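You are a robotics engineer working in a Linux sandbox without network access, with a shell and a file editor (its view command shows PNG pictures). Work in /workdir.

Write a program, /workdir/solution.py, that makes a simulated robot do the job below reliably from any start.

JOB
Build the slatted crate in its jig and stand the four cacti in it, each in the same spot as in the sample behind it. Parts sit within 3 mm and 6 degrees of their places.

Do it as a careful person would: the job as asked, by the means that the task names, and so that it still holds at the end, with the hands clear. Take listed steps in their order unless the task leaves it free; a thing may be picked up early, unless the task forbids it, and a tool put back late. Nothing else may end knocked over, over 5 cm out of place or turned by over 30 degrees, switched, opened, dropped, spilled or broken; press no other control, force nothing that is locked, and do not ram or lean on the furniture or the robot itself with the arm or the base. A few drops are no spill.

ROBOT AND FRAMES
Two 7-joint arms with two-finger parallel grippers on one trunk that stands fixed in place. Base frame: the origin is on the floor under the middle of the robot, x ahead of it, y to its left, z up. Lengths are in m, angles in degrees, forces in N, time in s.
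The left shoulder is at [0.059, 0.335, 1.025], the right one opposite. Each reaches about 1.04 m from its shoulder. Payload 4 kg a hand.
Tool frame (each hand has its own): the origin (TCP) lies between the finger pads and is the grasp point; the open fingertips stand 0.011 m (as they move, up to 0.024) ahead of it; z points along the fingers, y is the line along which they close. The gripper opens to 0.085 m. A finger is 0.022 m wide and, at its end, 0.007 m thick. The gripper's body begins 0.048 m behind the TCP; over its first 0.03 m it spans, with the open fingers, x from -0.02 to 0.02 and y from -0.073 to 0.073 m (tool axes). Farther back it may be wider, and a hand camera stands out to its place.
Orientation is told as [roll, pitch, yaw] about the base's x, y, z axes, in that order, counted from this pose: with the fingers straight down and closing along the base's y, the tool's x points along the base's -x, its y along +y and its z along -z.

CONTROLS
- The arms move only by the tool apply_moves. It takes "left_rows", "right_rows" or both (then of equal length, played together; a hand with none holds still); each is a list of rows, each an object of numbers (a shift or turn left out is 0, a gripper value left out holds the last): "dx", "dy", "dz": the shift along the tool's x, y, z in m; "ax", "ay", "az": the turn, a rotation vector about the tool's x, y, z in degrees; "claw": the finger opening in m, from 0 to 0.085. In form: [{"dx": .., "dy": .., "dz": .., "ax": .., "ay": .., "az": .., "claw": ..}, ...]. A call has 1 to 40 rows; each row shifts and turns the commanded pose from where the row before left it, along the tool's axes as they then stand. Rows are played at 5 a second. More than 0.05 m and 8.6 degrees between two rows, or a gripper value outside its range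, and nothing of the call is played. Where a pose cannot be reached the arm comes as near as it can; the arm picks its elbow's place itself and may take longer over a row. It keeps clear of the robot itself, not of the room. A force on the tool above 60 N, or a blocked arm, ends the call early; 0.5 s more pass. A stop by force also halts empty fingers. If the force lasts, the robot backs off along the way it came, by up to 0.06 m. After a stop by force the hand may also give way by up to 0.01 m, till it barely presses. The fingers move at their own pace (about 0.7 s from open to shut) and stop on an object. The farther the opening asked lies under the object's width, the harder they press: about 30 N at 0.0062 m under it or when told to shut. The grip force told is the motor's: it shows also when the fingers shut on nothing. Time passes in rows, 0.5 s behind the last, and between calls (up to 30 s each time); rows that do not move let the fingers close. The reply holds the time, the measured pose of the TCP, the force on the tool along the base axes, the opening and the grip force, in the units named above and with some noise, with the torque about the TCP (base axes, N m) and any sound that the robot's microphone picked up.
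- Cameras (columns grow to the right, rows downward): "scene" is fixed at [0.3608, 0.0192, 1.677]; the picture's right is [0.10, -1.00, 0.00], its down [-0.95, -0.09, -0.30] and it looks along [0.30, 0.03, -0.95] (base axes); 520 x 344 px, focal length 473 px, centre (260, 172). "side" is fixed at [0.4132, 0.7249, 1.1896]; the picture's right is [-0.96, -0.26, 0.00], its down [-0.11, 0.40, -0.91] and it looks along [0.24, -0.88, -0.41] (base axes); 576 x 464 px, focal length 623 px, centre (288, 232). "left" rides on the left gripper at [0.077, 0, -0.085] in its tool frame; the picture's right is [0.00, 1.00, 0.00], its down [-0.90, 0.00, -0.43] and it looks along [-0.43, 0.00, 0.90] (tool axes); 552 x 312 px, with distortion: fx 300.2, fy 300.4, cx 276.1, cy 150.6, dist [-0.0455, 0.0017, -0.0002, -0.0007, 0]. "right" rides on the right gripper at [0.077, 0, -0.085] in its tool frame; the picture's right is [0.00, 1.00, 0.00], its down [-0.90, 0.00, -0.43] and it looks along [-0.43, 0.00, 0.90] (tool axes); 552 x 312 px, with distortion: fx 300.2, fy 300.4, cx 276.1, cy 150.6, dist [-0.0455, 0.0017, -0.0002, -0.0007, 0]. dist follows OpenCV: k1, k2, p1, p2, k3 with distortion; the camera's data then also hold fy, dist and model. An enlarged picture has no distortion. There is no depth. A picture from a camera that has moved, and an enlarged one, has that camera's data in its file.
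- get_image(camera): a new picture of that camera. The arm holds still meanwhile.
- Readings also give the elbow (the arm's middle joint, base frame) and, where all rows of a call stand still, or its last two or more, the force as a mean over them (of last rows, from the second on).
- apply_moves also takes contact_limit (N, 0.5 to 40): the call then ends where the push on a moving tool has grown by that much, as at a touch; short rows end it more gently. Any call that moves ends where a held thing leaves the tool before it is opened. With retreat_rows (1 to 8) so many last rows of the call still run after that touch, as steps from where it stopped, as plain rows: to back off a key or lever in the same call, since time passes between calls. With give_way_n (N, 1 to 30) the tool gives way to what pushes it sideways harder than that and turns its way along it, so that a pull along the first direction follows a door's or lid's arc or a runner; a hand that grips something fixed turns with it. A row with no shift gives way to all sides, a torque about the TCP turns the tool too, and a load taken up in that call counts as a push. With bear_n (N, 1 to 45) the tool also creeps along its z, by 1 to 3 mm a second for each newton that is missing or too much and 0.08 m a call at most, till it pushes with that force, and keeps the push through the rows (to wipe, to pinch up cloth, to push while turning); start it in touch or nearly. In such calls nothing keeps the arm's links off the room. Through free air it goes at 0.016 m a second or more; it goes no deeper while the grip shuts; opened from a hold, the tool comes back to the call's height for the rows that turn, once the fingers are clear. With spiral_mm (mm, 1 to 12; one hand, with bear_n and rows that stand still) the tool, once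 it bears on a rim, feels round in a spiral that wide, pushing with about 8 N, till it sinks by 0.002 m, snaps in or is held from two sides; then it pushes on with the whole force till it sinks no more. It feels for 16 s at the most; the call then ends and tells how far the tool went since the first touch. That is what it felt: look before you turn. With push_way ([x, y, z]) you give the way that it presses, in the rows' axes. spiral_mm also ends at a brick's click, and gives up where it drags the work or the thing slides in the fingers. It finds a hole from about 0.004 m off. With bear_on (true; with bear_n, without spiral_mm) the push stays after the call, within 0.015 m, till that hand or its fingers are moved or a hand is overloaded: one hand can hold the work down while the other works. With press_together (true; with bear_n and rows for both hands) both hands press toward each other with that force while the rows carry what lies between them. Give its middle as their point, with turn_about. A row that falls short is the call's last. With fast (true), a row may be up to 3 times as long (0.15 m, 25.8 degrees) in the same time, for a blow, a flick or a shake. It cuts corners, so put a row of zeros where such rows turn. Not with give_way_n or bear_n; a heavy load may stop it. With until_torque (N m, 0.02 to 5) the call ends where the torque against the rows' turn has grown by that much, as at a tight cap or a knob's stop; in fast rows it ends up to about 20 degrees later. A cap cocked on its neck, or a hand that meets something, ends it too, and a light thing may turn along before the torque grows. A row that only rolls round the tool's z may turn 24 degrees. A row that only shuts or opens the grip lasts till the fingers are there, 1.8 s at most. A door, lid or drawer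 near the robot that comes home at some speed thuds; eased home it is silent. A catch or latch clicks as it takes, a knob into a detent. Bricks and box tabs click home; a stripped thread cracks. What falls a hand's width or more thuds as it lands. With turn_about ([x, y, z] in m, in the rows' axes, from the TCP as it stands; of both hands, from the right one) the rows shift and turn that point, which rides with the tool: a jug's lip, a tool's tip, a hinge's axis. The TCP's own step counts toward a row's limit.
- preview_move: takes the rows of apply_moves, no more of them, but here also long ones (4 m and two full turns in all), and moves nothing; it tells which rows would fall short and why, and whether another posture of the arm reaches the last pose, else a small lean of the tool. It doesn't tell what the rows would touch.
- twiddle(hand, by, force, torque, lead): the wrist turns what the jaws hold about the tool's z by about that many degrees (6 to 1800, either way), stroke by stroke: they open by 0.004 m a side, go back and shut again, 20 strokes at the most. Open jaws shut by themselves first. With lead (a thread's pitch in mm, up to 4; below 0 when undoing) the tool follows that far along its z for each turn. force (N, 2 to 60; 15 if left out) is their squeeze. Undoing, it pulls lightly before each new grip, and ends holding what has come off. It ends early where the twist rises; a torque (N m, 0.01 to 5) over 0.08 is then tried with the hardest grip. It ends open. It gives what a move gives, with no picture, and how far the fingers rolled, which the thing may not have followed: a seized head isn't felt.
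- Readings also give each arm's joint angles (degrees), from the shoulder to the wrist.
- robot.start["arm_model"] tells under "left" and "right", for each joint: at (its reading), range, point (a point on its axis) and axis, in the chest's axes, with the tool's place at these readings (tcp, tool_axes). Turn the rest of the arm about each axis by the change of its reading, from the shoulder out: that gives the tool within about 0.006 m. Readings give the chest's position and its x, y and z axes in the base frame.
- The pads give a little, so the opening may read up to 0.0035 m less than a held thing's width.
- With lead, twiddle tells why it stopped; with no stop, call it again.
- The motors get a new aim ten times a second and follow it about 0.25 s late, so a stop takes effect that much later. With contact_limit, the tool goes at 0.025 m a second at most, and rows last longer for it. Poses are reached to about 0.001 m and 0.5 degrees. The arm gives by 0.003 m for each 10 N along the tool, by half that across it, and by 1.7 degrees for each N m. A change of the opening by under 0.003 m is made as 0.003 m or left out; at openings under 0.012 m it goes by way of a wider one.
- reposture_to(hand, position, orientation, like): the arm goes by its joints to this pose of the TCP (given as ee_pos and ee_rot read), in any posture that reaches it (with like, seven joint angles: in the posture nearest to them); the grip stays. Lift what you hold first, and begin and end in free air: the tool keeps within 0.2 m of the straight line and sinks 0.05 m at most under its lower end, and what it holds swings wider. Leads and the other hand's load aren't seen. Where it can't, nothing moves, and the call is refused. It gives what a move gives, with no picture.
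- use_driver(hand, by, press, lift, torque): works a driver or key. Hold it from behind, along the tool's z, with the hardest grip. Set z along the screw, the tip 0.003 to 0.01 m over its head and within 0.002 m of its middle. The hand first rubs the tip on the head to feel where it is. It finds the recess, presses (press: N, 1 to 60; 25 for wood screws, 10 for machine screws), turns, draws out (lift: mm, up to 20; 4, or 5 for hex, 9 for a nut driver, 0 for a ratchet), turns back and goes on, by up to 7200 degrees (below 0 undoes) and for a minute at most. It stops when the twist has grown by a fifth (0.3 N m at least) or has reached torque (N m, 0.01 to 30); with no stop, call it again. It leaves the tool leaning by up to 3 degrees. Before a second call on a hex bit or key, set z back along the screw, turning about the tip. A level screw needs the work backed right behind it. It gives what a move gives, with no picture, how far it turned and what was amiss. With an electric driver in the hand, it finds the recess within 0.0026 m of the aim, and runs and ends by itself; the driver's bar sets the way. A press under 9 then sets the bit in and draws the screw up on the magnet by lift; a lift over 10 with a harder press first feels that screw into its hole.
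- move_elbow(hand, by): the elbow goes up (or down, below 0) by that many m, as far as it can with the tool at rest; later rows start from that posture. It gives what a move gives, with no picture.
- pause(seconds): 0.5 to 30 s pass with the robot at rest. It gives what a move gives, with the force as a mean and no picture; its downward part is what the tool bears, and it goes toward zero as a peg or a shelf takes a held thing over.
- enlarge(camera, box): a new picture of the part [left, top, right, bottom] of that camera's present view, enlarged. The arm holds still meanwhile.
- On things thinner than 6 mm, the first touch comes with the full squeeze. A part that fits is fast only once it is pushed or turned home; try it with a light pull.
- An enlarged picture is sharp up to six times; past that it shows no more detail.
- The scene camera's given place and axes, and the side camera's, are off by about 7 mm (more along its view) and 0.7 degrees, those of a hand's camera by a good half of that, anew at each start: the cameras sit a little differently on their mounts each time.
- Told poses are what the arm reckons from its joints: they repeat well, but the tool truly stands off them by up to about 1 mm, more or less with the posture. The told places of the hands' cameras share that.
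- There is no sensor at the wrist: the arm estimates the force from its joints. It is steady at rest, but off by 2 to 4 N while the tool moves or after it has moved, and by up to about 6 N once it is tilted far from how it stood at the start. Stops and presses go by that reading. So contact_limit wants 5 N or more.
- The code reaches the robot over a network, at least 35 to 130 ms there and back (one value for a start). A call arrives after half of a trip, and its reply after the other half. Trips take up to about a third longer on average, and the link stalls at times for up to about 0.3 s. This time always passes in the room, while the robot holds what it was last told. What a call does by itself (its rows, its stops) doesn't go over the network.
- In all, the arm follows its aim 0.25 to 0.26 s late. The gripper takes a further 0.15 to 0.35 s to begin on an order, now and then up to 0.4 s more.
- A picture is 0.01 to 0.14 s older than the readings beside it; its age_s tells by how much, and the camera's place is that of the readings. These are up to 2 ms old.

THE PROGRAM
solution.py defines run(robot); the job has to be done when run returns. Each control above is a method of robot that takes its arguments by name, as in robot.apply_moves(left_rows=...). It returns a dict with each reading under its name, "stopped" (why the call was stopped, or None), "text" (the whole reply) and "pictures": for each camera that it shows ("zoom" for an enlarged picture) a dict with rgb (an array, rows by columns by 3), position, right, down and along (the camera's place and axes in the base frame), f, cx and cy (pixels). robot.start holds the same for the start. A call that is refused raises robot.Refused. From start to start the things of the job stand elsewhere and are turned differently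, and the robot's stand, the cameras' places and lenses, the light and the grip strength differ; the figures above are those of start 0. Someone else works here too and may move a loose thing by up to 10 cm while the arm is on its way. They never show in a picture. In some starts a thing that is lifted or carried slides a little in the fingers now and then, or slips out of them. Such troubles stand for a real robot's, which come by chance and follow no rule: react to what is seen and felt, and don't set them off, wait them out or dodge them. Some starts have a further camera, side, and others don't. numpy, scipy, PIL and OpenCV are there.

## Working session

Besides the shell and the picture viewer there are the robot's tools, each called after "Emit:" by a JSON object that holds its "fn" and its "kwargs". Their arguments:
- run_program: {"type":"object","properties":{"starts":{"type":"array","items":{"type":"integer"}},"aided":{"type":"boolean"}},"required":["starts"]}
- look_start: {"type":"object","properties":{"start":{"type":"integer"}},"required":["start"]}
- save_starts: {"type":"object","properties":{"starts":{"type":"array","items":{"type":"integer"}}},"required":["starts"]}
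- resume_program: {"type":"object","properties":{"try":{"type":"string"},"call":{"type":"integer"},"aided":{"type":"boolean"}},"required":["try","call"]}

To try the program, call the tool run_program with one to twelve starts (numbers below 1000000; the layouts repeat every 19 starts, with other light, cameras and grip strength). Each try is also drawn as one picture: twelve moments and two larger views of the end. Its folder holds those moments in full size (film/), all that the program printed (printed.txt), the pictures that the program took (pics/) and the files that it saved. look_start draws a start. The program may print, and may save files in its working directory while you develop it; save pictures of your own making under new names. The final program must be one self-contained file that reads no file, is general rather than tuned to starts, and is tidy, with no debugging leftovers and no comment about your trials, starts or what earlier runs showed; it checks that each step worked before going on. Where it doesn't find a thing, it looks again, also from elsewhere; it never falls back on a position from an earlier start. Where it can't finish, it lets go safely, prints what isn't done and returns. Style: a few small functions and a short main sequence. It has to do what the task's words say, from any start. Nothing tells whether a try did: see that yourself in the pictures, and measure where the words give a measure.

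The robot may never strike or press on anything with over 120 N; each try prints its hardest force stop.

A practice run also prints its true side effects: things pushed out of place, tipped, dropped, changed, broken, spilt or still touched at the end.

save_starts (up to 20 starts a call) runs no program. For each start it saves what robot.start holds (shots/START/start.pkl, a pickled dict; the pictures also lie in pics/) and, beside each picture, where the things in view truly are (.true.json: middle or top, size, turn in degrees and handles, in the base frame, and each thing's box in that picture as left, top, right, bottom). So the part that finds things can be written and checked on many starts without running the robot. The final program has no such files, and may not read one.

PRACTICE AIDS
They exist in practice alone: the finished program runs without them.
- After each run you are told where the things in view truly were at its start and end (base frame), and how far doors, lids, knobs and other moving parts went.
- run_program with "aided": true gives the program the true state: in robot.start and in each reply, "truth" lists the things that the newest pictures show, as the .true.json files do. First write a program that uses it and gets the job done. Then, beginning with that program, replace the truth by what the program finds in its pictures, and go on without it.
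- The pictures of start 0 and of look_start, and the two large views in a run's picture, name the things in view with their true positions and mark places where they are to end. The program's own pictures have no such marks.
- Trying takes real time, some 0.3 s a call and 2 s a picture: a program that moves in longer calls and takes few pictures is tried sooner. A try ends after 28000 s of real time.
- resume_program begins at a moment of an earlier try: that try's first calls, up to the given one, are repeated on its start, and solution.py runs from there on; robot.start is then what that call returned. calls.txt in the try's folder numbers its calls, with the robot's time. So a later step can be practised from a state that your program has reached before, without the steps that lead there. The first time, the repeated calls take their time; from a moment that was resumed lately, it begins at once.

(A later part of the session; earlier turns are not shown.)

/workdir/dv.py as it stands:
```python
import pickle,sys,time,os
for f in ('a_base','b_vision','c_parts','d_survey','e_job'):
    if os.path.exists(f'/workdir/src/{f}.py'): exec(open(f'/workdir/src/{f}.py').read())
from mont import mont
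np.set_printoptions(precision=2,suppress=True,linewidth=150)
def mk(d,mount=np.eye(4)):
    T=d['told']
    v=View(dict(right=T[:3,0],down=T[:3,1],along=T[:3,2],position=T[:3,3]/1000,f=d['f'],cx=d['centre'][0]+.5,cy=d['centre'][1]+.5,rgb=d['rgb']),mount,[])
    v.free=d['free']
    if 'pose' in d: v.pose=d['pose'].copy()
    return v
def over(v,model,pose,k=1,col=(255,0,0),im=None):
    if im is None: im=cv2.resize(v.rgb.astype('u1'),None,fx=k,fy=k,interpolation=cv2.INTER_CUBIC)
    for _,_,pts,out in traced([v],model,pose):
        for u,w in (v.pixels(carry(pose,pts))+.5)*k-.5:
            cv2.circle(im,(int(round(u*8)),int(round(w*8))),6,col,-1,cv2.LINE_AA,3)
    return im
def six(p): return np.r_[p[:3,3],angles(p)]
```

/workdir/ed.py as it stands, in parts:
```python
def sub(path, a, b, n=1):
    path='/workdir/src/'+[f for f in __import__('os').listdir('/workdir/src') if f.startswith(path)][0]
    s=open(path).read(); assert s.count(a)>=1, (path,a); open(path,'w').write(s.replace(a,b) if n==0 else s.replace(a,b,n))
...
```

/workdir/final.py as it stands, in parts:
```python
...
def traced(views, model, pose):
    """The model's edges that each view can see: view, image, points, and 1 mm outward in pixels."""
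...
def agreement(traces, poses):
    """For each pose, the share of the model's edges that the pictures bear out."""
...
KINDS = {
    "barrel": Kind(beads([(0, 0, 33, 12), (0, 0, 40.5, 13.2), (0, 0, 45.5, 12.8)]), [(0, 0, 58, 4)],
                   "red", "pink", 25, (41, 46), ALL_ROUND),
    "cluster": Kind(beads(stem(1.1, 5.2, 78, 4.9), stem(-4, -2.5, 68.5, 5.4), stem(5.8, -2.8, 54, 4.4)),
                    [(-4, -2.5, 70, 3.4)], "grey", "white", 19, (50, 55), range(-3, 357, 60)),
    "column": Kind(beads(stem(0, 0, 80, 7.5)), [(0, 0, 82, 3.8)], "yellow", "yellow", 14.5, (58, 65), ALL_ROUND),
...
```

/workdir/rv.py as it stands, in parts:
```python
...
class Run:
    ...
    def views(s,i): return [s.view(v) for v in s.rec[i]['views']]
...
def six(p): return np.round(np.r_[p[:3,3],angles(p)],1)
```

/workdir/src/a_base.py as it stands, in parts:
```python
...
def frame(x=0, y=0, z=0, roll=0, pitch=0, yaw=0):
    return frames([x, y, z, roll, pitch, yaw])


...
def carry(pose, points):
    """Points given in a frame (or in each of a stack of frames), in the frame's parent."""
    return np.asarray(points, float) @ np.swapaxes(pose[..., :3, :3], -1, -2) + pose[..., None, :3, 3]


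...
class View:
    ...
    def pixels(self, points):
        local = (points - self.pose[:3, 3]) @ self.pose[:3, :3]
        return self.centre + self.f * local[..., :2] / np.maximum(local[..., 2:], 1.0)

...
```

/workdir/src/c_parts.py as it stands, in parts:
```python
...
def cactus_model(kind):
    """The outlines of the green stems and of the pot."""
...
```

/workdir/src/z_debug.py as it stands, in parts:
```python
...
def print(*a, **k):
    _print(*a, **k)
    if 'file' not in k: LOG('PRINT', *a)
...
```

```bash
cd /workdir; cat src/b_vision.py src/c_parts.py
```

```text
# ---------------------------------------------------------------- fitting models to pictures
# A model is a function of a view and a pose. It gives pairs of an image and of edge pieces
# (in the thing's own frame) at which that image falls by about 1 toward the outside.

def wooden(pieces):
    return lambda view, pose: [(view.white / 45, pieces)]


def traced(views, model, pose):
    """The model's edges that each view can see: view, image, points, and 1 mm outward in pixels."""
    for view in views:
        for image, pieces in model(view, pose):
            pieces = pieces[view.sees(carry(pose, pieces[:, 0]))]
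            if len(pieces):
                along = np.diff(view.pixels(moved(pose, pieces)), axis=1)[:, 0]
                outward = along[:, ::-1] * [-1, 1] / norm(along, axis=1, keepdims=True)
                yield view, image, pieces[:, 0], outward * view.scale(pose[:3, 3])


def agreement(traces, poses):
    """For each pose, the share of the model's edges that the pictures bear out."""
    total, count = np.zeros(len(poses)), 1
    for view, image, points, outward in traces:
        pixels = view.pixels(carry(poses, points))
        gap = outward * max(1.3, 1.3 / norm(outward[0]))
        total += np.clip(read(image, pixels - gap) - read(image, pixels + gap), -0.3, 1).sum(axis=1)
        count += len(points)
    return total / count


def matched(traces, pose, span):
    """The steepest fall of the image within a span across each edge piece."""
    matches = []
    for view, image, points, outward in traces:
        scale = norm(outward[0])
        offsets = np.linspace(-1, 1, 25) * max(span, 1.5 / scale)
        pixels = view.pixels(carry(pose, points))
        line, gap = pixels[:, None] + offsets[:, None] * outward[:, None], outward[:, None] * max(0.35, 1 / scale)
        fall = read(image, line - gap) - read(image, line + gap)
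        peak = fall.max(axis=1)
        crest = np.clip(fall - 0.8 * peak[:, None], 0, None) + 1e-9
        found = pixels + outward * (crest @ offsets / crest.sum(axis=1))[:, None]
        weight = ramp(peak, 0.1, 0.5) * (fall[:, [0, -1]].max(axis=1) < 0.9 * peak) * min(1.0, scale / 2)
        matches.append((view, points, found, outward * weight[:, None] / scale ** 2))
    return matches


def adjusted(matches, place, spread, start, tolerance):
    """The values, each within about its spread, for which place(values, view) fits the matches."""
    def misfit(shares):
        gaps = [((view.pixels(carry(place(shares * spread, view), points)) - found) * across).sum(axis=1)
                for view, points, found, across in matches]
        gaps = np.concatenate(gaps + [[]]) / tolerance
        return np.r_[np.sign(gaps) * np.sqrt(np.log1p(gaps ** 2)), 4 * shares]
    return least_squares(misfit, start / spread, max_nfev=25).x * spread


def locate(views, model, guess, spread, pivot=None):
    """The pose near the guess that fits best, and its agreement.

    The spread bounds the shifts and turns, which are taken in the pivot's frame."""
    pivot = guess if pivot is None else pivot
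    spread, local = np.maximum(spread, 0.01), inv(pivot) @ guess

    def place(values, view=None):
        return pivot @ frames(values) @ local

    traces = list(traced(views, model, guess))
    if not traces:
        return guess, 0.0
    points = carry(local, np.concatenate([trace[2] for trace in traces]))
    levers = [norm(np.delete(points, axis, axis=1), axis=1).mean() for axis in range(3)]
    grain = max(1.0, 1.2 / max(norm(trace[3][0]) for trace in traces))
    steps = grain * np.r_[1, 1, 1, np.degrees(1 / np.array(levers))]
    grid = lattice(*[step * np.arange(-count, count + 1) for step, count in zip(steps, spread // steps)])
    grid = grid[np.argsort(norm(grid / spread, axis=1) * np.random.default_rng(0).random(len(grid)))[:25000]]
    few = [(view, image, points[::len(points) // 90 + 1], outward[::len(points) // 90 + 1])
           for view, image, points, outward in traces]
    scores = np.concatenate([agreement(few, place(some)) for some in np.array_split(grid, len(grid) // 500 + 1)])
    values = grid[np.argmax(scores - 0.02 * norm(grid / spread, axis=1))]
    for span in (1.6, 1.0, 0.7):
        traces = list(traced(views, model, place(values)))
        values = adjusted(matched(traces, place(values), span), place, spread, values, 0.3 * span * grain)
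    return place(values), agreement(traces, place(values[None]))[0]


# ---------------------------------------------------------------- the cacti

def beads(*lines):
    """Spheres (x, y, z, radius) strung along lines whose corners are given the same way."""
    return np.concatenate([np.linspace(a, b, int(norm(np.subtract(a, b)) / 2) + 2)[:-1]
                           for line in lines for a, b in zip(line, line[1:])] + [[line[-1] for line in lines]])


def stem(x, y, top, radius):
    return [(x, y, 28, radius), (x, y, top - radius, radius)]


def branch(x, fork, top):
    return [(x / 2, 0, fork, 3.4), (x, 0, fork, 3.4), (x, 0, top - 3.4, 3.4)]


# A cactus's frame lies under the middle of its pot. Each kind has its green stems, its flower, the
# colours of pot and flower, and the width, heights and directions at which the plant can be held.
Kind = namedtuple("Kind", "stems flower pot bloom width heights turns")
ALL_ROUND = range(0, 360, 15)
KINDS = {
    "barrel": Kind(beads([(0, 0, 33, 12), (0, 0, 40.5, 13.2), (0, 0, 45.5, 12.8)]), [(0, 0, 58, 4)],
                   "red", "pink", 25, (41, 46), ALL_ROUND),
    "cluster": Kind(beads(stem(1.1, 5.2, 78, 4.9), stem(-4, -2.5, 68.5, 5.4), stem(5.8, -2.8, 54, 4.4)),
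                    [(-4, -2.5, 70, 3.4)], "grey", "white", 19, (50, 55), range(-3, 357, 60)),
    "column": Kind(beads(stem(0, 0, 80, 7.5)), [(0, 0, 82, 3.8)], "yellow", "yellow", 14.5, (58, 65), ALL_ROUND),
    "saguaro": Kind(beads(stem(0, 0, 92.3, 6.2), branch(12, 55, 81), branch(-12, 64.5, 84)), [],
                    "blue", None, 12.5, (66, 74), (-9, 0, 9, 171, 180, 189)),
}
POT = np.concatenate([np.c_[circle(0, 0, radius), [z] * 20] for radius, z in ((9.4, 0), (13.5, 17), (13.5, 25.5))])


def hidden(points, eye, spheres):
    """Which points have a sphere on their line of sight, in front of them or behind."""
    sight = (points - eye) / norm(points - eye, axis=1, keepdims=True)
    centres = spheres[:, :3] - eye
    return ((centres ** 2).sum(axis=1) - (sight @ centres.T) ** 2 < (spheres[:, 3] - 0.03) ** 2).any(axis=1)


def cactus_model(kind):
    """The outlines of the green stems and of the pot."""
    stems, plant = kind.stems, np.array([*kind.stems, *kind.flower])

    def model(view, pose):
        eye = carry(inv(pose), [view.pose[:3, 3]])[0]
        distance = norm(stems[:, :3] - eye, axis=1, keepdims=True)
        sight, sine = (stems[:, :3] - eye) / distance, stems[:, 3:] / distance
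        across = np.cross(sight, (0, 0, 1))
        across /= norm(across, axis=1, keepdims=True)
        normals = np.array([c * across + s * np.cross(sight, across) for c, s in circle(0, 0, 1, 40)])
        points = (stems[:, :3] + stems[:, 3:] * (normals * np.sqrt(1 - sine ** 2) - sight * sine)).reshape(-1, 3)
        green = np.stack([points, points + 0.1 * np.cross(normals, sight).reshape(-1, 3)], axis=1)
        hull = POT[cv2.convexHull(view.pixels(carry(pose, POT)).astype(np.float32), True, returnPoints=False)[:, 0]]
        sides = zip(hull, np.roll(hull, -1, axis=0))
        rim = np.concatenate([pieces_of(a, b, 2.0) for a, b in sides])
        return [(1.3 * view.colours["green"], green[~hidden(points, eye, plant) & (points[:, 2] > 27)]),
                (1.3 * view.colours[kind.pot], rim[~hidden(rim[:, 0], eye, plant)])]
    return model


# ---------------------------------------------------------------- the parts

def slat_outline(view, pose):
    """A slat before any background: its top if seen edge-on, else the rim of what looks like its face."""
    eye = carry(inv(pose), [view.pose[:3, 3]])[0]
    if abs(eye[1]) < 20:
        return wooden(SLAT_EDGES)(view, pose)
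    face, halves = int(np.sign(eye[1])), []
    rim = SLAT_RIM[:, ::-face] + [0, 1.4 * face, 0]
    for half in (-1, 1):
        probes = view.pixels(carry(pose, lattice(half * np.arange(16, 34, 2), [1.5 * face], np.arange(-7, 3))))
        shade = [np.median(read(view.shades[..., channel], probes)) for channel in range(3)]
        halves.append((-1.5 * ramp(norm(view.shades - shade, axis=2), 0.08, 0.45), rim[half * rim[:, 0, 0] > 0]))
    return halves


# A grip is the hand's pose in the part's frame, the openings to hold, take and let go, and a cost.
Grip = namedtuple("Grip", "pose width wide loose cost")


def grip_at(height, depth, yaw, pitch, width, cost=0.0):
    """A grip on the part's z axis at that height, with the fingertips so deep beyond it."""
    pose = frame(z=height, yaw=yaw, pitch=pitch) @ frame(z=-depth)
    return Grip(pose, width, width + 11, max(width + 6, 13), cost + abs(pitch - 6) / 15)


class Part:
    """A thing to be moved, with its pose as last seen and its seat in the crate's frame.

    slack and wobble bound how far it may be off on the table and in the hand; rise is the lift that
    frees it, entry the height over its seat at which it is lined up, and leeway how far above its
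    seat it may be let go."""
    turns, leeway = (0,), 3

    def __init__(self, name, pose, seat):
        self.name, self.pose, self.seat, self.done = name, pose, seat, False

    def spheres(self):
        return shifted(self.pose, self.bulk)


class Side(Part):
    model = outline = staticmethod(wooden(SIDE_EDGES))
    bulk = np.concatenate([block((-64, 0, -54), (64, 0, -6), 12, 2)]
                          + [block((x, -8, -60), (x, -8, -6), 9, 6.5) for x in (-58, 58)])
    grips = [grip_at(-12, 10, yaw, pitch, 3) for yaw in (0, 180) for pitch in range(-30, 31, 5)]
    slack, wobble = (10, 12, 0.9, 0.5, 0.5, 4), (6, 0.9, 9, 0.8, 8, 0.8)
    rise, entry = 40, 18


class Slat(Part):
    model, outline = staticmethod(wooden(SLAT_EDGES)), staticmethod(slat_outline)
    bulk = block((-38, 0, -7.5), (38, 0, 6.5), 10, 1.5)
    grips = [grip_at(25, 26.5 / np.cos(np.radians(pitch)) - 11 * abs(np.tan(np.radians(pitch))), yaw, pitch, 3)
             for yaw in (0, 180) for pitch in range(-18, 19, 3)]
    slack, wobble = (10, 12, 0.9, 0.5, 0.5, 4), (8, 0.9, 8, 0.8, 16, 0.8)
    turns, rise, leeway = (0, 180), 30, 10

    @property
    def entry(self):
        return 75 - self.seat[2, 3]


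class Cactus(Part):
    slack, wobble = (10, 10, 0.9, 0.5, 0.5, 25), (5, 2.5, 9, 1.5, 14, 20)
    turns, entry = range(0, 360, 30), 76

    def __init__(self, name, seat):
        super().__init__(name + " cactus", None, seat)
        self.kind = kind = KINDS[name]
        self.model = self.outline = cactus_model(kind)
        self.bulk = np.array([*kind.stems[::2], *kind.flower, (0, 0, 10, 10.5), (0, 0, 20, 14)])
        self.rise = (self.bulk[:, 2] + self.bulk[:, 3]).max() - kind.heights[0] + 24
        self.grips = [grip_at(height, 12, yaw, pitch, kind.width, 0.5 * shallow) for yaw in kind.turns
                      for shallow, height in enumerate(kind.heights) for pitch in range(-40, 41, 8)]
        self.grips += [grip_at(22, 8, yaw, pitch, 27, 2) for yaw in ALL_ROUND for pitch in (-48, 48)]
```

```bash
cd /workdir; cat src/d_survey.py; cat src/z_debug.py
```

```text
# ---------------------------------------------------------------- surveying the table

def ring(half_x, half_y, z):
    shares = np.linspace(-1, 1, 5)
    return np.r_[lattice(half_x * shares, [-half_y, half_y], [z]), lattice([-half_x, half_x], half_y * shares, [z])]


def axis(*heights):
    return lattice([0], [0], heights)


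# A pattern lists a colour, its weight, and the points over a thing's foot that show it.
JIG_LOOK = [("board", 1, ring(61, 78, 6)), ("white", 1, ring(42, 56, 16)), ("table", 0.5, ring(76, 96, 0))]
SLAT_RACK_LOOK = [("board", 1, ring(105, 52, 5)), ("table", 1, ring(118, 65, 0)),
                  ("board", 0.5, lattice([-80, -40, 0, 40, 80], [-18, 18], [5]))]
SIDE_RACK_LOOK = [("board", 1, ring(46, 73, 5)[:15]), ("table", 1, ring(58, 86, 0)[:15]),
                  ("table", -1, ring(25, 60, 60)), ("board", -1, ring(20, 50, 55)), ("green", -1, ring(25, 60, 65)),
                  ("white", 0.5, lattice([-25, 23], [-58, 58], [73]))]
PLANT_LOOK = [("green", 1, axis(36, 43, 50)), ("green", -1, ring(24, 24, 40))]
BARE_LOOK = [("table", 1, np.r_[ring(26, 26, 0), ring(12, 12, 0)])]


def evidence(views, pattern, spots):
    """How well the views show a pattern standing at each of the spots."""
    total = 0
    for colour, weight, points in pattern:
        shown, seen = 0, 0.2
        for view in views:
            pixels = view.pixels(spots[:, None] + points)
            free = read(view.free, pixels, order=0)
            shown, seen = shown + free * read(view.colours[colour], pixels), seen + free
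        total = total + weight * (shown / seen).mean(axis=1)
    return total / sum(max(weight, 0) for _, weight, _ in pattern)


def table_spots(step):
    return lattice(np.arange(480, 980, step), np.arange(-480, 420, step), [TABLE])


def find_fixture(views, pattern, taken):
    """Where a jig or rack stands on the table, away from the poses taken, and how clear that is."""
    spots = table_spots(8)
    for pose in taken:
        spots = spots[norm(spots - pose[:3, 3], axis=1) > 120]
    spots = spots[evidence(views, pattern, spots).argmax()] + lattice(*[np.arange(-8, 9, 2)] * 2, [0])
    scores = evidence(views, pattern, spots)
    return frame(*spots[scores.argmax()]), scores.max()


def crown(kind):
    """The pattern of a cactus's top."""
    x, y, z, radius = kind.stems[kind.stems[:, 2].argmax()]
    pattern = [("green", 1, (x, y, z + radius) - axis(10, 16, 22))]
    if kind.flower:
        return pattern + [(kind.bloom, 1, kind.flower[0][:3] + 1.5 * lattice([-1, 1], [-1, 1], [0]))]
    return pattern + [("green", 0.5, axis(z, z + 3))]


def read_sample(views, crate):
    """The sample's pose, the kind of cactus in each of its holes, and how clear that is."""
    xs, ys = crate[0, 3] + np.arange(90, 320, 2.0), crate[1, 3] + np.arange(-200, 200, 2.0)
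    spots = lattice(xs, ys, [TABLE + 31])
    maps = {kind: evidence(views, crown(KINDS[kind]), spots).reshape(len(xs), -1) for kind in KINDS}
    best = (-1, None, None)
    for yaw in range(-42, 43, 3):
        offsets = [np.round((frame(yaw=yaw) @ hole)[:2, 3] / 2).astype(int) for hole in HOLES]
        for order in itertools.permutations(KINDS):
            scores = sum(np.roll(maps[kind], -offset, (0, 1)) for kind, offset in zip(order, offsets)) / 4
            if scores.max() > best[0]:
                best = (scores.max(), frame(*spots[scores.argmax()], yaw=yaw), order)
    return best[1], best[2], best[0]


def likely_spots(views, spots, count):
    """The spots at which something slim and green stands, the clearest first."""
    scores, found = evidence(views, PLANT_LOOK, spots), []
    while len(found) < count and scores.max() > 0.3:
        found.append(spots[scores.argmax()])
        scores[norm(spots - found[-1], axis=1) < 25] = 0
    return found


def fit_cactus(views, cactus, spot):
    """The best pose of this cactus standing near a spot, and its agreement."""
    yaws = [0] if cactus.kind.turns is ALL_ROUND else range(0, 360, 45)
    fits = [locate(views, cactus.model, frame(*spot, yaw=yaw), [10, 10, 0, 0, 0, 24]) for yaw in yaws]
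    pose, score = max(fits, key=lambda fit: fit[1])
    colours = crown(cactus.kind) + [(cactus.kind.pot, 1, lattice([-11], [-5, 0, 5], [10, 19]))]
    colours[1] = (*colours[1][:2], carry(pose, colours[1][2]) - pose[:3, 3])
    return pose, (score + evidence(views, colours, pose[None, :3, 3])[0]) / 2


def calibrate(hand, crate):
    """Learn how the hand's camera sits on its mount, from the crate's floor; gives the floor's pose."""
    floor, matches = wooden(FLOOR_EDGES), []
    hand.other.rest()
    for yaw, pitch, distance in ((0, -12, 290), (90, 10, 260), (270, 0, 270), (180, 25, 250)):
        hand.move(hand.aiming(crate[:3, 3], distance, yaw * hand.side, pitch), opening=6)
        view = hand.look(carry(crate, FLOOR_EDGES[:, 0]), 20)
        pose, _ = locate([view], floor, crate, [22, 22, 0, 0, 0, 6])
        pose, score = locate([view], floor, pose, [4, 4, 14, 1, 1, 1])
        if score > 0.5:
            matches += matched(traced([view], floor, pose), pose, 0.7)
    if len(matches) < 3:
        raise Stuck("the crate's floor cannot be made out")

    def place(values, view):
        return view.pose @ inv(view.told @ frames(values[:6])) @ crate @ frames(values[6:])

    values, spread = np.zeros(12), np.array([12, 12, 25, 2, 2, 2, 30, 30, 0.3, 0.1, 0.1, 10])
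    for tolerance in (10, 2, 0.4):
        values = adjusted(matches, place, spread, values, tolerance)
    hand.mount = frames(values[:6])
    return crate @ frames(values[6:])


# ======== debug wrapper (not part of the final file)
import pickle, time, traceback, os
_log = open('log.txt', 'w'); _n = [0]; _truth = {}; _t = [0.0]; _pic = [0]
np.set_printoptions(precision=1, suppress=True, linewidth=200)
def LOG(*a):
    print('%5.0f' % _t[0], *a, file=_log); _log.flush()
def _six(p): return np.r_[p[:3, 3], angles(p)]
class _Robot:
    def __init__(s, r): s.r = r; s.start = r.start; s.Refused = r.Refused; s.calls = 0; s.note(r.start)
    def note(s, o):
        if 'time' in o: _t[0] = o['time']
        if 'truth' in o:
            _truth['now'] = o['truth']
            for x in o['truth']:
                if 'cactus' in x['name']:
                    c = 1000 * np.array(x['centre']); old = _truth.get(x['name']); _truth[x['name']] = c
                    if old is not None and norm(old - c) > 4 and x['foot_top_z'][0] < 0.735: LOG('MOVED', x['name'], old, c, 'tilt', x['tilt'])
    def __getattr__(s, name):
        def call(**k):
            try: o = getattr(s.r, name)(**k)
            except Exception as e:
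                LOG('REFUSED', name, str(e)[:300]); raise
            s.calls += 1; s.note(o); _pic[0] = s.calls
            if name != 'enlarge':
                h = 'left' if 'left_rows' in k or k.get('hand') == 'left' else 'right'
                head = ' | '.join(l for l in o['text'].split('\n') if l.strip() and not l.startswith(('time', 'left_', 'right_', 'chest', 'left joints', 'right joints')))
                if name != 'apply_moves' or o['stopped'] or 'contact_limit' in k or 'claw' in k[h + '_rows'][0] and 'dx' not in k[h + '_rows'][0] or len(head) > 60:
                    LOG('  #%d' % s.calls, name[:5], h[0], k.get('contact_limit', ''), (1000 * np.array(o[h + '_ee_pos'])), 'F', o[h + '_wrist_force'], 'w %.1f' % (1000 * o[h + '_gripper_width']), 'g', o[h + '_grasp_force'], o['stopped'] or '', head[:400], o[h + '_joint angles'] if 'reach' in head else '')
            return o
        return call
_View = View.__init__
def _vi(s, *a):
    _View(s, *a); s.id = _pic[0]; s.hands = a[2]
View.__init__ = _vi
def _dump(v): return dict(id=v.id, told=v.told, pose=v.pose.copy(), f=v.f, centre=v.centre, free=np.packbits(v.free), hands=v.hands)
_rec = []
_locate = locate
def locate(views, model, guess, spread, pivot=None):
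    t = time.time(); pose, score = _locate(views, model, guess, spread, pivot)
    import sys
    f = sys._getframe(1); who = f.f_code.co_name
    if who not in ('fit_cactus', 'calibrate') and f.f_back.f_code.co_name != 'fit_cactus':
        part = f.f_locals.get('part'); isp = part is not None and model in (part.model, part.outline)
        pv = guess if pivot is None else pivot
        extra = ''
        if isp and 'now' in _truth:
            mid = carry(pose, [(0, 0, 0)])[0]; key = part.name.split()[0] if 'cactus' in part.name else part.name
            c = [x for x in _truth['now'] if key in x['name'] and 'dresser' not in x['name']]
            if c:
                x = min(c, key=lambda x: norm(1000 * np.array(x['centre'][:2]) - mid[:2]))
                extra = 'true %s top %.0f yaw %s tilt %s' % (1000 * np.array(x['centre']), 1000 * x['foot_top_z'][1], x['yaw'], x['tilt'])
        LOG('  L%d' % len(_rec), who[:7], [v.id for v in views], part.name if isp else 'marks', 'd', _six(inv(pv) @ pose @ inv(guess) @ pv), '%.2f' % score, _six(pose) if isp else '', extra)
        _rec.append(dict(views=[_dump(v) for v in views], guess=guess, pose=pose, spread=spread, pivot=pivot, name=part.name if isp else 'marks',
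                         traces=[(tr[0].id, tr[0].pixels(carry(pose, tr[2])).astype('f4')) for tr in traced(views, model, pose)], truth=_truth.get('now')))
    return pose, score
_fit = fit_cactus; _fits = []
def fit_cactus(views, cactus, spot):
    r = _fit(views, cactus, spot); r[1] > 0.33 and LOG('  fit', [v.id for v in views], spot[:2], cactus.name[:7], _six(r[0])[[0, 1, 5]], '%.2f' % r[1])
    _fits.append(dict(views=[_dump(v) for v in views], spot=spot, name=cactus.name, truth=_truth.get('now'))); return r
_best = best_plan
def best_plan(hands, part, *a):
    t = time.time(); p = _best(hands, part, *a)
    LOG('plan', part.name, *(('%.1f' % p.cost, p.hand.name, p.hand.turn_of(part.pose @ p.grip.pose), p.hand.turn_of(p.goal @ p.grip.pose), p.grip.width, p.goal[:3, 3]) if p else [None]), '%.1fs' % (time.time() - t)); return p
def _wrap(name):
    f = globals()[name]
    def g(*a):
        r = f(*a); LOG(name, *[(_six(x) if getattr(x, 'shape', 0) == (4, 4) else x) for x in (r if isinstance(r, tuple) else [r])]); return r
    globals()[name] = g
for _k in ('find_fixture', 'read_sample', 'calibrate'): _wrap(_k)
_print = print
def print(*a, **k):
    _print(*a, **k)
    if 'file' not in k: LOG('PRINT', *a)
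_run = run
def run(robot):
    t = time.time()
    try: _run(_Robot(robot))
    except Exception:
        LOG(traceback.format_exc()); raise
    finally:
        pickle.dump(dict(rec=_rec, fits=_fits), open('rec.pkl', 'wb')); LOG('real time %.0f' % (time.time() - t))
```

```bash
cd /workdir; cat src/e_job.py; cat t23.py; cat rv.py; cat ed.py; cat mk.sh
```

```text
# ---------------------------------------------------------------- planning

SILL = block((920, -500, 900), (950, 500, 920), 20, 5)
SAMPLE_BULK = np.r_[block((-48, -62, -20), (48, 62, 62), 14, 5), block((-20, -30, 75), (20, 30, 88), 14, 6)]
Plan = namedtuple("Plan", "cost hand grip goal")


def clearance(poses, opening, spheres):
    """The least gap between a hand in these poses and the spheres."""
    boxes = hand_boxes(opening)
    middles, halves, least = boxes.mean(axis=1), (boxes[:, 1] - boxes[:, 0]) / 2, 50.0
    for pose in poses:
        local = shifted(inv(pose), spheres)
        local = local[norm(local[:, :2], axis=1) < 150]
        gaps = norm(np.maximum(np.abs(local[:, None, :3] - middles) - halves, 0), axis=2) - local[:, 3:]
        over_table = (carry(pose, middles)[:, 2] - halves @ np.abs(pose[2, :3])).min() - TABLE
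        least = min(gaps.min(initial=least), over_table)
    return least


def way(hand, pose, rise):
    """Poses along a hand's way up from a pose: first straight up, then to the travelling height."""
    low = hand.over(pose, rise)
    high = hand.aloft(low, OVER_ALL + 50)
    return [pose, raised(pose, rise / 2), low, frame(*(high - low)[:3, 3] / 2) @ low, high]


def effort(hand, pose, upright, rise, opening, spheres):
    """A cost for coming down to a pose, the last of the way without leaning; infinite if there is no room."""
    cost = max(hand.strain(pose), hand.strain(raised(pose, upright)))
    gap = clearance(way(hand, pose, rise), opening, spheres) if cost < np.inf else 0
    return cost + max(10 - gap, 0) / 2 if gap > 2.5 else np.inf


def best_plan(hands, part, grips, goals, spheres, in_hand=False):
    """The easiest way to take a part and bring it to one of the goals (pairs of pose and cost), if any."""
    best, starts = Plan(np.inf, None, None, None), []
    for hand, grip in itertools.product(hands, grips):
        taking = 0 if in_hand else effort(hand, part.pose @ grip.pose, 10, part.rise, grip.wide, spheres)
        starts.append((taking + grip.cost, hand, grip))
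    for start, hand, grip in sorted(starts, key=lambda entry: entry[0]):
        for goal, cost in goals:
            swing = abs(hand.turn_of(goal @ grip.pose)[2] - hand.turn_of(part.pose @ grip.pose)[2])
            cost += start + swing / 180 * (0.5 + abs(angles(grip.pose)[1]) / 15)
            if cost < best.cost:
                cost += effort(hand, goal @ grip.pose, part.entry, part.entry, grip.loose, spheres)
                best = Plan(cost, hand, grip, goal) if cost < best.cost else best
    return best if best.hand else None


# ---------------------------------------------------------------- the work

class Job:
    """What is known of the table, and the steps that the hands take on it."""

    def __init__(self, robot):
        self.hands = left, right = Hand(robot, "left"), Hand(robot, "right")
        left.other, right.other = right, left
        self.crate, self.sample = frame(), None
        self.parts, self.views = [], []

    def overlook(self, x, points=None):
        """Pictures from both hands, held high and aimed at that distance from the robot."""
        share = (x - 640) / 220
        for hand in self.hands:
            target = (x, self.crate[1, 3] - 50 + 160 * hand.side, 750)
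            hand.travel(hand.aiming(target, 470 + 50 * share, 0, 4 - 18 * share), opening=6)
        return [hand.look(points) for hand in self.hands]

    def fixture(self, name, pattern, taken):
        for x in (660, 760, 560):
            pose, score = find_fixture(self.overlook(x), pattern, taken)
            if score > 0.5:
                return pose
        raise Stuck(f"the {name} was not found")

    def survey(self):
        """Find the jig, set the cameras right, read the sample and find every part."""
        jig = self.fixture("jig", JIG_LOOK, [])
        floors = [calibrate(hand, raised(jig, 18)) for hand in self.hands]
        self.crate = frames(np.mean([[*floor[:3, 3], *angles(floor)] for floor in floors], axis=0))
        self.hands[1].rest()
        slat_rack = self.fixture("slat rack", SLAT_RACK_LOOK, [jig])
        side_rack = self.fixture("side rack", SIDE_RACK_LOOK, [jig, slat_rack])
        for_sides = wooden(np.concatenate([moved(slot, SIDE_EDGES) for slot in SIDE_SLOTS]))
        views = self.overlook(side_rack[0, 3], carry(side_rack, ring(40, 70, 73)))
        side_rack = locate(views, for_sides, side_rack, (14, 14, 0, 0, 0, 8))[0]
        self.parts = [Side("side", side_rack @ slot, seat) for slot, seat in zip(SIDE_SLOTS, SIDE_SEATS)]
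        self.parts += [Slat("end slat", slat_rack @ slot, seat) for slot, seat in zip(SLAT_SLOTS, SLAT_SEATS)]
        for x in (880, 940, 820):
            views = self.overlook(x, carry(self.crate, lattice([120, 270], [-170, 130], [70])))
            self.sample, order, score = read_sample(views, self.crate)
            if score > 0.5:
                break
        else:
            raise Stuck("the sample cannot be read")
        cacti = [Cactus(name, hole) for name, hole in zip(order, HOLES)]
        self.parts += sorted(cacti, key=lambda cactus: cactus.rise + cactus.kind.heights[0])
        self.find_cacti()

    def loose_cacti(self):
        return [part for part in self.parts if isinstance(part, Cactus) and not part.done]

    def find_cacti(self):
        """Look over the whole table for the cacti that are not yet in the crate."""
        self.views = self.overlook(860) + self.overlook(640)
        spots, cacti = table_spots(3), self.loose_cacti()
        for box in (self.sample, self.crate):
            spots = spots[(np.abs(carry(inv(box), spots)[:, :2]) > [58, 72]).any(axis=1)]
        fits = []
        for spot in sorted(likely_spots(self.views, spots, len(cacti) + 3), key=lambda spot: spot[0]):
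            views = self.overlook(spot[0], spot + lattice([-8, 8], [-8, 8], [0, 95]))
            fits.append([fit_cactus(views, cactus, spot) for cactus in cacti])
        for cactus in cacti:
            cactus.pose = None
        scores = np.array([[score for _, score in row] for row in fits]).reshape(-1, len(cacti))
        for row, column in zip(*linear_sum_assignment(scores, maximize=True)):
            if scores[row, column] > 0.35:
                cacti[column].pose = fits[row][column][0]

    def obstacles(self, without):
        others = [part.spheres() for part in self.parts if part.pose is not None and part not in without]
        return np.concatenate([SILL, shifted(self.sample, SAMPLE_BULK)] + others)

    def seats(self, part):
        return [(self.crate @ part.seat @ frame(yaw=turn), 0.5 * (turn != 0)) for turn in part.turns]

    def parking(self, cactus):
        """Goals on bare table in front of the jig, well away from everything else."""
        spots = carry(self.crate, lattice(np.arange(-165, -104, 15), np.arange(-280, 61, 10), [-18]))
        spheres = self.obstacles([])
        gaps = norm(spots[:, None, :2] - spheres[:, :2], axis=2).min(axis=1)
        scores = np.minimum(gaps, 90) * (evidence(self.views, BARE_LOOK, spots) > 0.6) - 0.02 * norm(spots - self.crate[:3, 3], axis=1)
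        return [(frame(*spots[scores.argmax()], yaw=yaw), 0.0) for yaw in cactus.turns] if scores.max() > 30 else []

    def clear_the_way(self, part, goals):
        """Stand aside the cactus that is in the way, or the part itself, to take it differently."""
        cacti = [cactus for cactus in self.loose_cacti() if cactus.pose is not None]
        plan = best_plan(self.hands, part, part.grips, goals, self.obstacles([part] + cacti))
        if plan:
            poses = way(plan.hand, part.pose @ plan.grip.pose, part.rise) + [plan.goal @ plan.grip.pose]
            others = [cactus for cactus in cacti if cactus is not part]
            part = min(others, key=lambda cactus: clearance(poses, plan.grip.wide, cactus.spheres()))
        if part not in cacti:
            raise Stuck("there is no room to take it")
        self.bring(part, self.parking(part), lambda *_: None)

    def bring(self, part, goals, make_room):
        """One go at taking a part and setting it down at one of the goals."""
        for _ in range(6):
            plan = best_plan(self.hands, part, part.grips, goals, self.obstacles([part]))
            if plan is None:
                return make_room(part, goals)
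            hand, grip = plan.hand, plan.grip
            hand.other.rest()
            if not hand.travel(hand.over(part.pose @ grip.pose, part.rise), opening=grip.wide):
                raise Stuck("the hand was stopped on its way")
            if abs(hand.opening - grip.wide) > 3:
                hand.grip(grip.wide)
            if self.look_over(hand, part) < 4:
                self.take(hand, part, grip)
                return self.set_down(hand, part, plan.goal)

    def look_over(self, hand, part):
        """Correct a standing part's pose from the hand above it; gives how far off it was."""
        view = hand.look(part.spheres()[:, :3], 20)
        pose, score = locate([view], part.model, part.pose, part.slack)
        if score < 0.4:
            raise Lost("it is not where it was seen")
        shift, turn = mismatch(pose, part.pose)
        part.pose = pose
        return max(shift, turn / 3)

    def take(self, hand, part, grip):
        above = hand.over(part.pose @ grip.pose, part.rise)
        hand.move(above, 5)
        if not hand.feel(part.pose @ grip.pose, 4, 8):
            hand.move(above, 8)
            raise Stuck("the fingers met something on their way down")
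        hand.grip(max(grip.width - 8, 0))
        if not 0.45 * grip.width < hand.opening < grip.width + 4:
            hand.grip(grip.wide)
            hand.move(above, 8)
            raise Lost("the fingers missed it")
        hand.load, part.held = grip, inv(hand.pose) @ part.pose
        hand.move(raised(hand.pose, 10), 2.5)
        hand.move(above, 5)

    def watch(self, hand, target):
        """Bring the other hand's camera to where it sees a point at this hand's fingers from the side."""
        watcher = hand.other
        body = shifted(hand.pose, np.concatenate([block(low, high, 25) for low, high in hand_boxes(hand.opening)]))

        def cost(pose):
            cramped = max(35 - clearance([pose], 6, body), 0)
            distance = norm(pose[:3, 3] - target)
            return watcher.strain(pose) / 4 + cramped + distance / 200 - 2 * abs(pose[:3, 0] @ hand.pose[:3, 1])

        best = min((watcher.aiming(target, distance, yaw * watcher.side, -22)
                    for yaw in (0, 20, 270, 295) for distance in (340, 390, 450)), key=cost)
        if mismatch(watcher.pose, best)[0] > 15:
            watcher.travel(best, opening=6)

    def sight(self, hand, points):
        """A picture of the crate and some points, and how far the crate seems to stand off in it."""
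        view = hand.look(np.r_[points, carry(self.crate, lattice([-48, 48], [-62, 62], [0, 59]))], 8)
        marks = [moved(side.seat, SIDE_EDGES) if side.done else SOCKET_EDGES[SOCKET_EDGES[:, 0, 0] * side.seat[0, 3] > 0]
                 for side in self.parts[:2]]
        pose, _ = locate([view], wooden(np.concatenate([HOLE_EDGES] + marks)), self.crate, (3.5, 3.5, 1.5, 0.1, 0.1, 0.8))
        return view, pose @ inv(self.crate)

    def measure(self, hand, part):
        """See how the part lies in the hand; gives how far the crate seems to stand off from here."""
        start = hand.pose
        own, offset = self.sight(hand, carry(start @ part.held, part.bulk[:, :3]))
        if isinstance(part, Slat):
            # Wood does not show against wood, so a slat is held out over the table for this.
            hand.travel(frame(-115, 0, 40) @ start, start[2, 3] + 40)
            own = hand.look(carry(hand.pose @ part.held, part.bulk[:, :3]))
        guess = hand.pose @ part.held
        points = carry(guess, part.bulk[:, :3])
        self.watch(hand, (points.mean(axis=0) + (start @ part.held)[:3, 3]) / 2 - [0, 0, 10])
        other, other_offset = self.sight(hand.other, points)
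        other.pose = offset @ inv(other_offset) @ other.pose
        pivot = frame(*carry(hand.pose, [(0, 0, 10)])[0], yaw=angles(hand.pose)[2])
        pose, score = locate([own, other], part.outline, guess, part.wobble, pivot)
        if score < 0.25:
            raise Stuck("it cannot be seen in the hand")
        part.held = inv(hand.pose) @ pose
        return offset

    def lower(self, hand, part, goal):
        """Lower the held part by touch; True if it comes down as far as its goal."""
        seat = goal @ inv(part.held)
        if hand.feel(raised(seat, 3), 4, 7):
            hand.feel(raised(seat, -6), 1.5, 7)
        return hand.pose[2, 3] - seat[2, 3] < part.leeway

    def set_down(self, hand, part, goal):
        """Carry the held part over a goal, line it up by sight, lower it by touch and let go."""
        height = OVER_ALL + hand.pose[2, 3] - (shifted(hand.pose @ part.held, part.bulk) @ [0, 0, 1, -1]).min()
        hand.travel(raised(goal, part.entry) @ inv(part.held), height)
        for _ in range(10):
            before = part.held
            offset = self.measure(hand, part)
            if isinstance(part, Cactus):
                goal = goal @ frame(yaw=angles(inv(before) @ part.held)[2])
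            above = raised(offset @ goal, part.entry) @ inv(part.held)
            hand.travel(above, hand.pose[2, 3])
            if norm(carry(before, part.bulk[:, :3]) - carry(part.held, part.bulk[:, :3]), axis=1).max() > 2.5:
                continue
            hand.move(above, 4)
            if self.lower(hand, part, offset @ goal):
                break
            hand.move(above, 4)
        else:
            raise Stuck("it will not go in")
        hand.grip(hand.load.loose)
        part.pose = goal
        hand.move(raised(hand.pose, part.entry), 8)
        self.sight(hand, goal[None, :3, 3])
        self.sight(hand.other, goal[None, :3, 3])
        hand.other.rest()
        return True

    def install(self, part):
        for _ in range(6):
            try:
                if part.pose is None:
                    self.find_cacti()
                elif self.bring(part, self.seats(part), self.clear_the_way):
                    part.done = True
                    return
            except Stuck as reason:
                print(f"{part.name}: {reason}")
                if any(hand.load for hand in self.hands):
                    break
                if isinstance(reason, Lost) and isinstance(part, Cactus):
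                    self.find_cacti()
        raise Stuck(f"the {part.name} is not in its place")


def run(robot):
    job = Job(robot)
    try:
        job.survey()
        for part in job.parts:
            job.install(part)
    except Stuck as reason:
        print("Not done:", reason)
    for hand in job.hands:
        hand.rest()
from rv import *
ims=[]
for n in sys.argv[1:]:
    r=Run(n);seen=0
    for i,R in enumerate(r.rec):
        if 'cactus' in R['name']:
            k=R['name'].split()[0];m=cactus_model(KINDS[k]);vs=r.views(i)
            p,s=locate(vs,m,R['guess'],R['spread'],R['pivot'])
            t=[x for x in R['truth'] if k in x['name']]
            print(n,i,k,six(p),'%.2f'%s,[(1000*np.array(x['centre']),x['foot_top_z'][0],x['yaw'],x['tilt']) for x in t])
            if seen<1 or len(vs)>1: ims+=[draw(v,m,[p],1,7) for v in vs]
            seen+=1
mont(ims[:9],'v/a.png',3,1)
# rebuild views of a recorded run for offline tests
import glob,pickle,numpy as np,cv2
from PIL import Image
from dv import *
class Run:
    def __init__(s,name):
        s.d=glob.glob('runs/'+name.replace(':','*_start'))[0]; D=pickle.load(open(s.d+'/rec.pkl','rb')); s.rec=D['rec']; s.fits=D['fits']
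        s.Z=dict(zip([int(l.split()[0]) for l in open(s.d+'/calls.txt') if 'enlarge' in l],sorted(glob.glob(s.d+'/pics/*_zoom.png'),key=lambda f:int(f.split('/')[-1].split('_')[0]))))
    def view(s,v):
        t=v['told']; pic=dict(rgb=np.array(Image.open(s.Z[v['id']]).convert('RGB')),right=t[:3,0],down=t[:3,1],along=t[:3,2],position=t[:3,3]/1000,f=v['f'],cx=v['centre'][0]+.5,cy=v['centre'][1]+.5)
        o=View(pic,inv(t)@v['pose'],v['hands']); o.id=v['id']; return o
    def views(s,i): return [s.view(v) for v in s.rec[i]['views']]
def draw(view,model,poses,k=1.5,r=9):
    im=cv2.resize(view.rgb.astype(np.uint8),None,fx=k,fy=k,interpolation=cv2.INTER_CUBIC)
    for pose,c in zip(poses,[(255,0,0),(0,60,255),(255,255,0)]):
        for _,_,pts,_ in traced([view],model,pose):
            for u,w in (view.pixels(carry(pose,pts))+.5)*k-.5: cv2.circle(im,(int(u*8),int(w*8)),r,c,-1,cv2.LINE_AA,3)
    return im
def six(p): return np.round(np.r_[p[:3,3],angles(p)],1)
def sub(path, a, b, n=1):
    path='/workdir/src/'+[f for f in __import__('os').listdir('/workdir/src') if f.startswith(path)][0]
    s=open(path).read(); assert s.count(a)>=1, (path,a); open(path,'w').write(s.replace(a,b) if n==0 else s.replace(a,b,n))
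def between(path, a, b, new):
    path='/workdir/src/'+[f for f in __import__('os').listdir('/workdir/src') if f.startswith(path)][0]
    s=open(path).read(); i=s.index(a); j=s.index(b,i) if b else len(s); open(path,'w').write(s[:i]+new+s[j:])
#!/bin/bash
cd /workdir; cat src/a_base.py src/b_vision.py src/c_parts.py src/d_survey.py src/e_job.py > final.py
if [ "$1" = final ]; then cp final.py solution.py; else cat final.py src/z_debug.py > solution.py; fi
python3 -m py_compile solution.py && wc -l final.py
```

```bash
cd /workdir; cat > t24.py <<'E'
from rv import *
for n in ['015:7','015:16','015:3']:
    r=Run(n)
    for i,R in enumerate(r.rec):
        if 'cactus' in R['name'] and len(R['views'])==1:
            k=R['name'].split()[0];m=cactus_model(KINDS[k]);vs=r.views(i)
            t=[x for x in R['truth'] if k in x['name']][0]
            p=frame(*(1000*np.array(t['centre'][:2])),730)
            for tr in traced(vs,m,p):
                v,im,pts,out=tr
                c=v.pixels(carry(p,pts)); 
                sign=np.mean(((c-c.mean(0))*out).sum(1)>0)
                print(n,i,k,len(pts),'outward frac %.2f'%sign,'agree %.2f'%agreement([tr],p[None])[0], six(R['guess']), six(p))
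            break
E
python3 t24.py
```

```text
015:7 93 barrel 54 outward frac 1.00 agree 0.73 [530.4 -91.2 730.   -0.    0.    0.6] [529. -92. 730.   0.   0.   0.]
015:7 93 barrel 40 outward frac 0.00 agree -0.25 [530.4 -91.2 730.   -0.    0.    0.6] [529. -92. 730.   0.   0.   0.]
015:16 82 barrel 54 outward frac 1.00 agree 0.55 [579.  108.6 730.    0.    0.    0.7] [577. 111. 730.   0.   0.   0.]
015:16 82 barrel 40 outward frac 0.00 agree -0.20 [579.  108.6 730.    0.    0.    0.7] [577. 111. 730.   0.   0.   0.]
015:3 139 barrel 54 outward frac 1.00 agree 0.74 [ 529.4 -147.7  730.    -0.     0.     1.4] [ 529. -147.  730.    0.    0.    0.]
015:3 139 barrel 41 outward frac 0.00 agree -0.26 [ 529.4 -147.7  730.    -0.     0.     1.4] [ 529. -147.  730.    0.    0.    0.]
```

```bash
cd /workdir; python3 - <<'E'
from ed import *
sub('b','.astype(np.float32), True, returnPoints=False)[:, 0]]','.astype(np.float32), returnPoints=False)[:, 0]]')
E
python3 t24.py; python3 t23.py 015:7 015:16 015:3
```

```text
015:7 93 barrel 54 outward frac 1.00 agree 0.73 [530.4 -91.2 730.   -0.    0.    0.6] [529. -92. 730.   0.   0.   0.]
015:7 93 barrel 40 outward frac 0.00 agree -0.25 [530.4 -91.2 730.   -0.    0.    0.6] [529. -92. 730.   0.   0.   0.]
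015:16 82 barrel 54 outward frac 1.00 agree 0.55 [579.  108.6 730.    0.    0.    0.7] [577. 111. 730.   0.   0.   0.]
015:16 82 barrel 40 outward frac 0.00 agree -0.20 [579.  108.6 730.    0.    0.    0.7] [577. 111. 730.   0.   0.   0.]
015:3 139 barrel 54 outward frac 1.00 agree 0.74 [ 529.4 -147.7  730.    -0.     0.     1.4] [ 529. -147.  730.    0.    0.    0.]
015:3 139 barrel 41 outward frac 0.00 agree -0.26 [ 529.4 -147.7  730.    -0.     0.     1.4] [ 529. -147.  730.    0.    0.    0.]
015:7 93 barrel [529.4 -91.2 730.   -0.   -0.    0.9] 0.35 [(array([529., -92., 760.]), 0.73, 3.0, 0)]
015:7 94 barrel [529.8 -96.2 730.   -0.    0.   -2. ] 0.34 [(array([529., -92., 760.]), 0.73, 3.0, 0)]
015:7 97 barrel [654.6 -18.2 812.2 -12.1   0.1 -88.4] 0.35 [(array([669., -18., 845.]), 0.815, -85.0, 2)]
015:16 82 barrel [582.5 112.7 730.    0.1   0.    2.6] 0.37 [(array([577., 111., 760.]), 0.73, 159.0, 0)]
015:16 83 barrel [582.4 112.3 730.   -0.    0.   -1.3] 0.38 [(array([577., 111., 760.]), 0.73, 159.0, 0)]
015:16 84 barrel [581.8 112.3 730.   -0.1  -0.    0.2] 0.42 [(array([577., 111., 760.]), 0.73, 159.0, 0)]
015:16 87 barrel [668.3  82.5 812.3  -0.2 -12.6   0.9] 0.39 [(array([656.,  82., 845.]), 0.815, 158.0, 1)]
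015:3 139 barrel [ 524.7 -150.5  730.    -0.    -0.     1.2] 0.33 [(array([ 529., -147.,  760.]), 0.73, -141.0, 0)]
015:3 140 barrel [ 524.7 -150.5  730.    -0.    -0.    -6.9] 0.34 [(array([ 529., -147.,  760.]), 0.73, -141.0, 0)]
015:3 141 barrel [ 524.5 -150.5  730.    -0.    -0.    -2.9] 0.36 [(array([ 529., -147.,  760.]), 0.73, -141.0, 0)]
015:3 142 barrel [ 529.  -146.1  730.1    0.    -0.    -3.8] 0.36 [(array([ 529., -147.,  760.]), 0.73, -141.0, 0)]
015:3 143 barrel [ 524.8 -150.7  730.     0.     0.    -0.8] 0.34 [(array([ 529., -147.,  760.]), 0.73, -141.0, 0)]
015:3 144 barrel [ 528.9 -146.4  730.    -0.    -0.     1.8] 0.37 [(array([ 529., -147.,  760.]), 0.73, -141.0, 0)]
(1656, 945) [(552, 315), (552, 315), (552, 315), (552, 315), (552, 315), (552, 315)]Traceback (most recent call last):
  File "<stdin>", line 2, in <module>
  File "/workdir/ed.py", line 3, in sub
    s=open(path).read(); assert s.count(a)>=1, (path,a); open(path,'w').write(s.replace(a,b) if n==0 else s.replace(a,b,n))
                                ^^^^^^^^^^^^^
AssertionError: ('/workdir/src/b_vision.py', '.astype(np.float32), True, returnPoints=False)[:, 0]]')
```

```bash
cd /workdir; python3 - <<'E'
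from ed import *
sub('c','.astype(np.float32), True, returnPoints=False)[:, 0]]','.astype(np.float32), returnPoints=False)[:, 0]]')
E
python3 t24.py; python3 t23.py 015:7 015:16 015:3
```

```text
015:7 93 barrel 54 outward frac 1.00 agree 0.73 [530.4 -91.2 730.   -0.    0.    0.6] [529. -92. 730.   0.   0.   0.]
015:7 93 barrel 40 outward frac 0.00 agree -0.25 [530.4 -91.2 730.   -0.    0.    0.6] [529. -92. 730.   0.   0.   0.]
015:16 82 barrel 54 outward frac 1.00 agree 0.55 [579.  108.6 730.    0.    0.    0.7] [577. 111. 730.   0.   0.   0.]
015:16 82 barrel 40 outward frac 0.00 agree -0.20 [579.  108.6 730.    0.    0.    0.7] [577. 111. 730.   0.   0.   0.]
015:3 139 barrel 54 outward frac 1.00 agree 0.74 [ 529.4 -147.7  730.    -0.     0.     1.4] [ 529. -147.  730.    0.    0.    0.]
015:3 139 barrel 41 outward frac 0.00 agree -0.26 [ 529.4 -147.7  730.    -0.     0.     1.4] [ 529. -147.  730.    0.    0.    0.]
015:7 93 barrel [529.4 -91.2 730.   -0.   -0.    0.9] 0.35 [(array([529., -92., 760.]), 0.73, 3.0, 0)]
015:7 94 barrel [529.8 -96.2 730.   -0.    0.   -2. ] 0.34 [(array([529., -92., 760.]), 0.73, 3.0, 0)]
015:7 97 barrel [654.6 -18.2 812.2 -12.1   0.1 -88.4] 0.35 [(array([669., -18., 845.]), 0.815, -85.0, 2)]
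015:16 82 barrel [582.5 112.7 730.    0.1   0.    2.6] 0.37 [(array([577., 111., 760.]), 0.73, 159.0, 0)]
015:16 83 barrel [582.4 112.3 730.   -0.    0.   -1.3] 0.38 [(array([577., 111., 760.]), 0.73, 159.0, 0)]
015:16 84 barrel [581.8 112.3 730.   -0.1  -0.    0.2] 0.42 [(array([577., 111., 760.]), 0.73, 159.0, 0)]
015:16 87 barrel [668.3  82.5 812.3  -0.2 -12.6   0.9] 0.39 [(array([656.,  82., 845.]), 0.815, 158.0, 1)]
015:3 139 barrel [ 524.7 -150.5  730.    -0.    -0.     1.2] 0.33 [(array([ 529., -147.,  760.]), 0.73, -141.0, 0)]
015:3 140 barrel [ 524.7 -150.5  730.    -0.    -0.    -6.9] 0.34 [(array([ 529., -147.,  760.]), 0.73, -141.0, 0)]
015:3 141 barrel [ 524.5 -150.5  730.    -0.    -0.    -2.9] 0.36 [(array([ 529., -147.,  760.]), 0.73, -141.0, 0)]
015:3 142 barrel [ 529.  -146.1  730.1    0.    -0.    -3.8] 0.36 [(array([ 529., -147.,  760.]), 0.73, -141.0, 0)]
015:3 143 barrel [ 524.8 -150.7  730.     0.     0.    -0.8] 0.34 [(array([ 529., -147.,  760.]), 0.73, -141.0, 0)]
015:3 144 barrel [ 528.9 -146.4  730.    -0.    -0.     1.8] 0.37 [(array([ 529., -147.,  760.]), 0.73, -141.0, 0)]
(1656, 945) [(552, 315), (552, 315), (552, 315), (552, 315), (552, 315), (552, 315)]
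```

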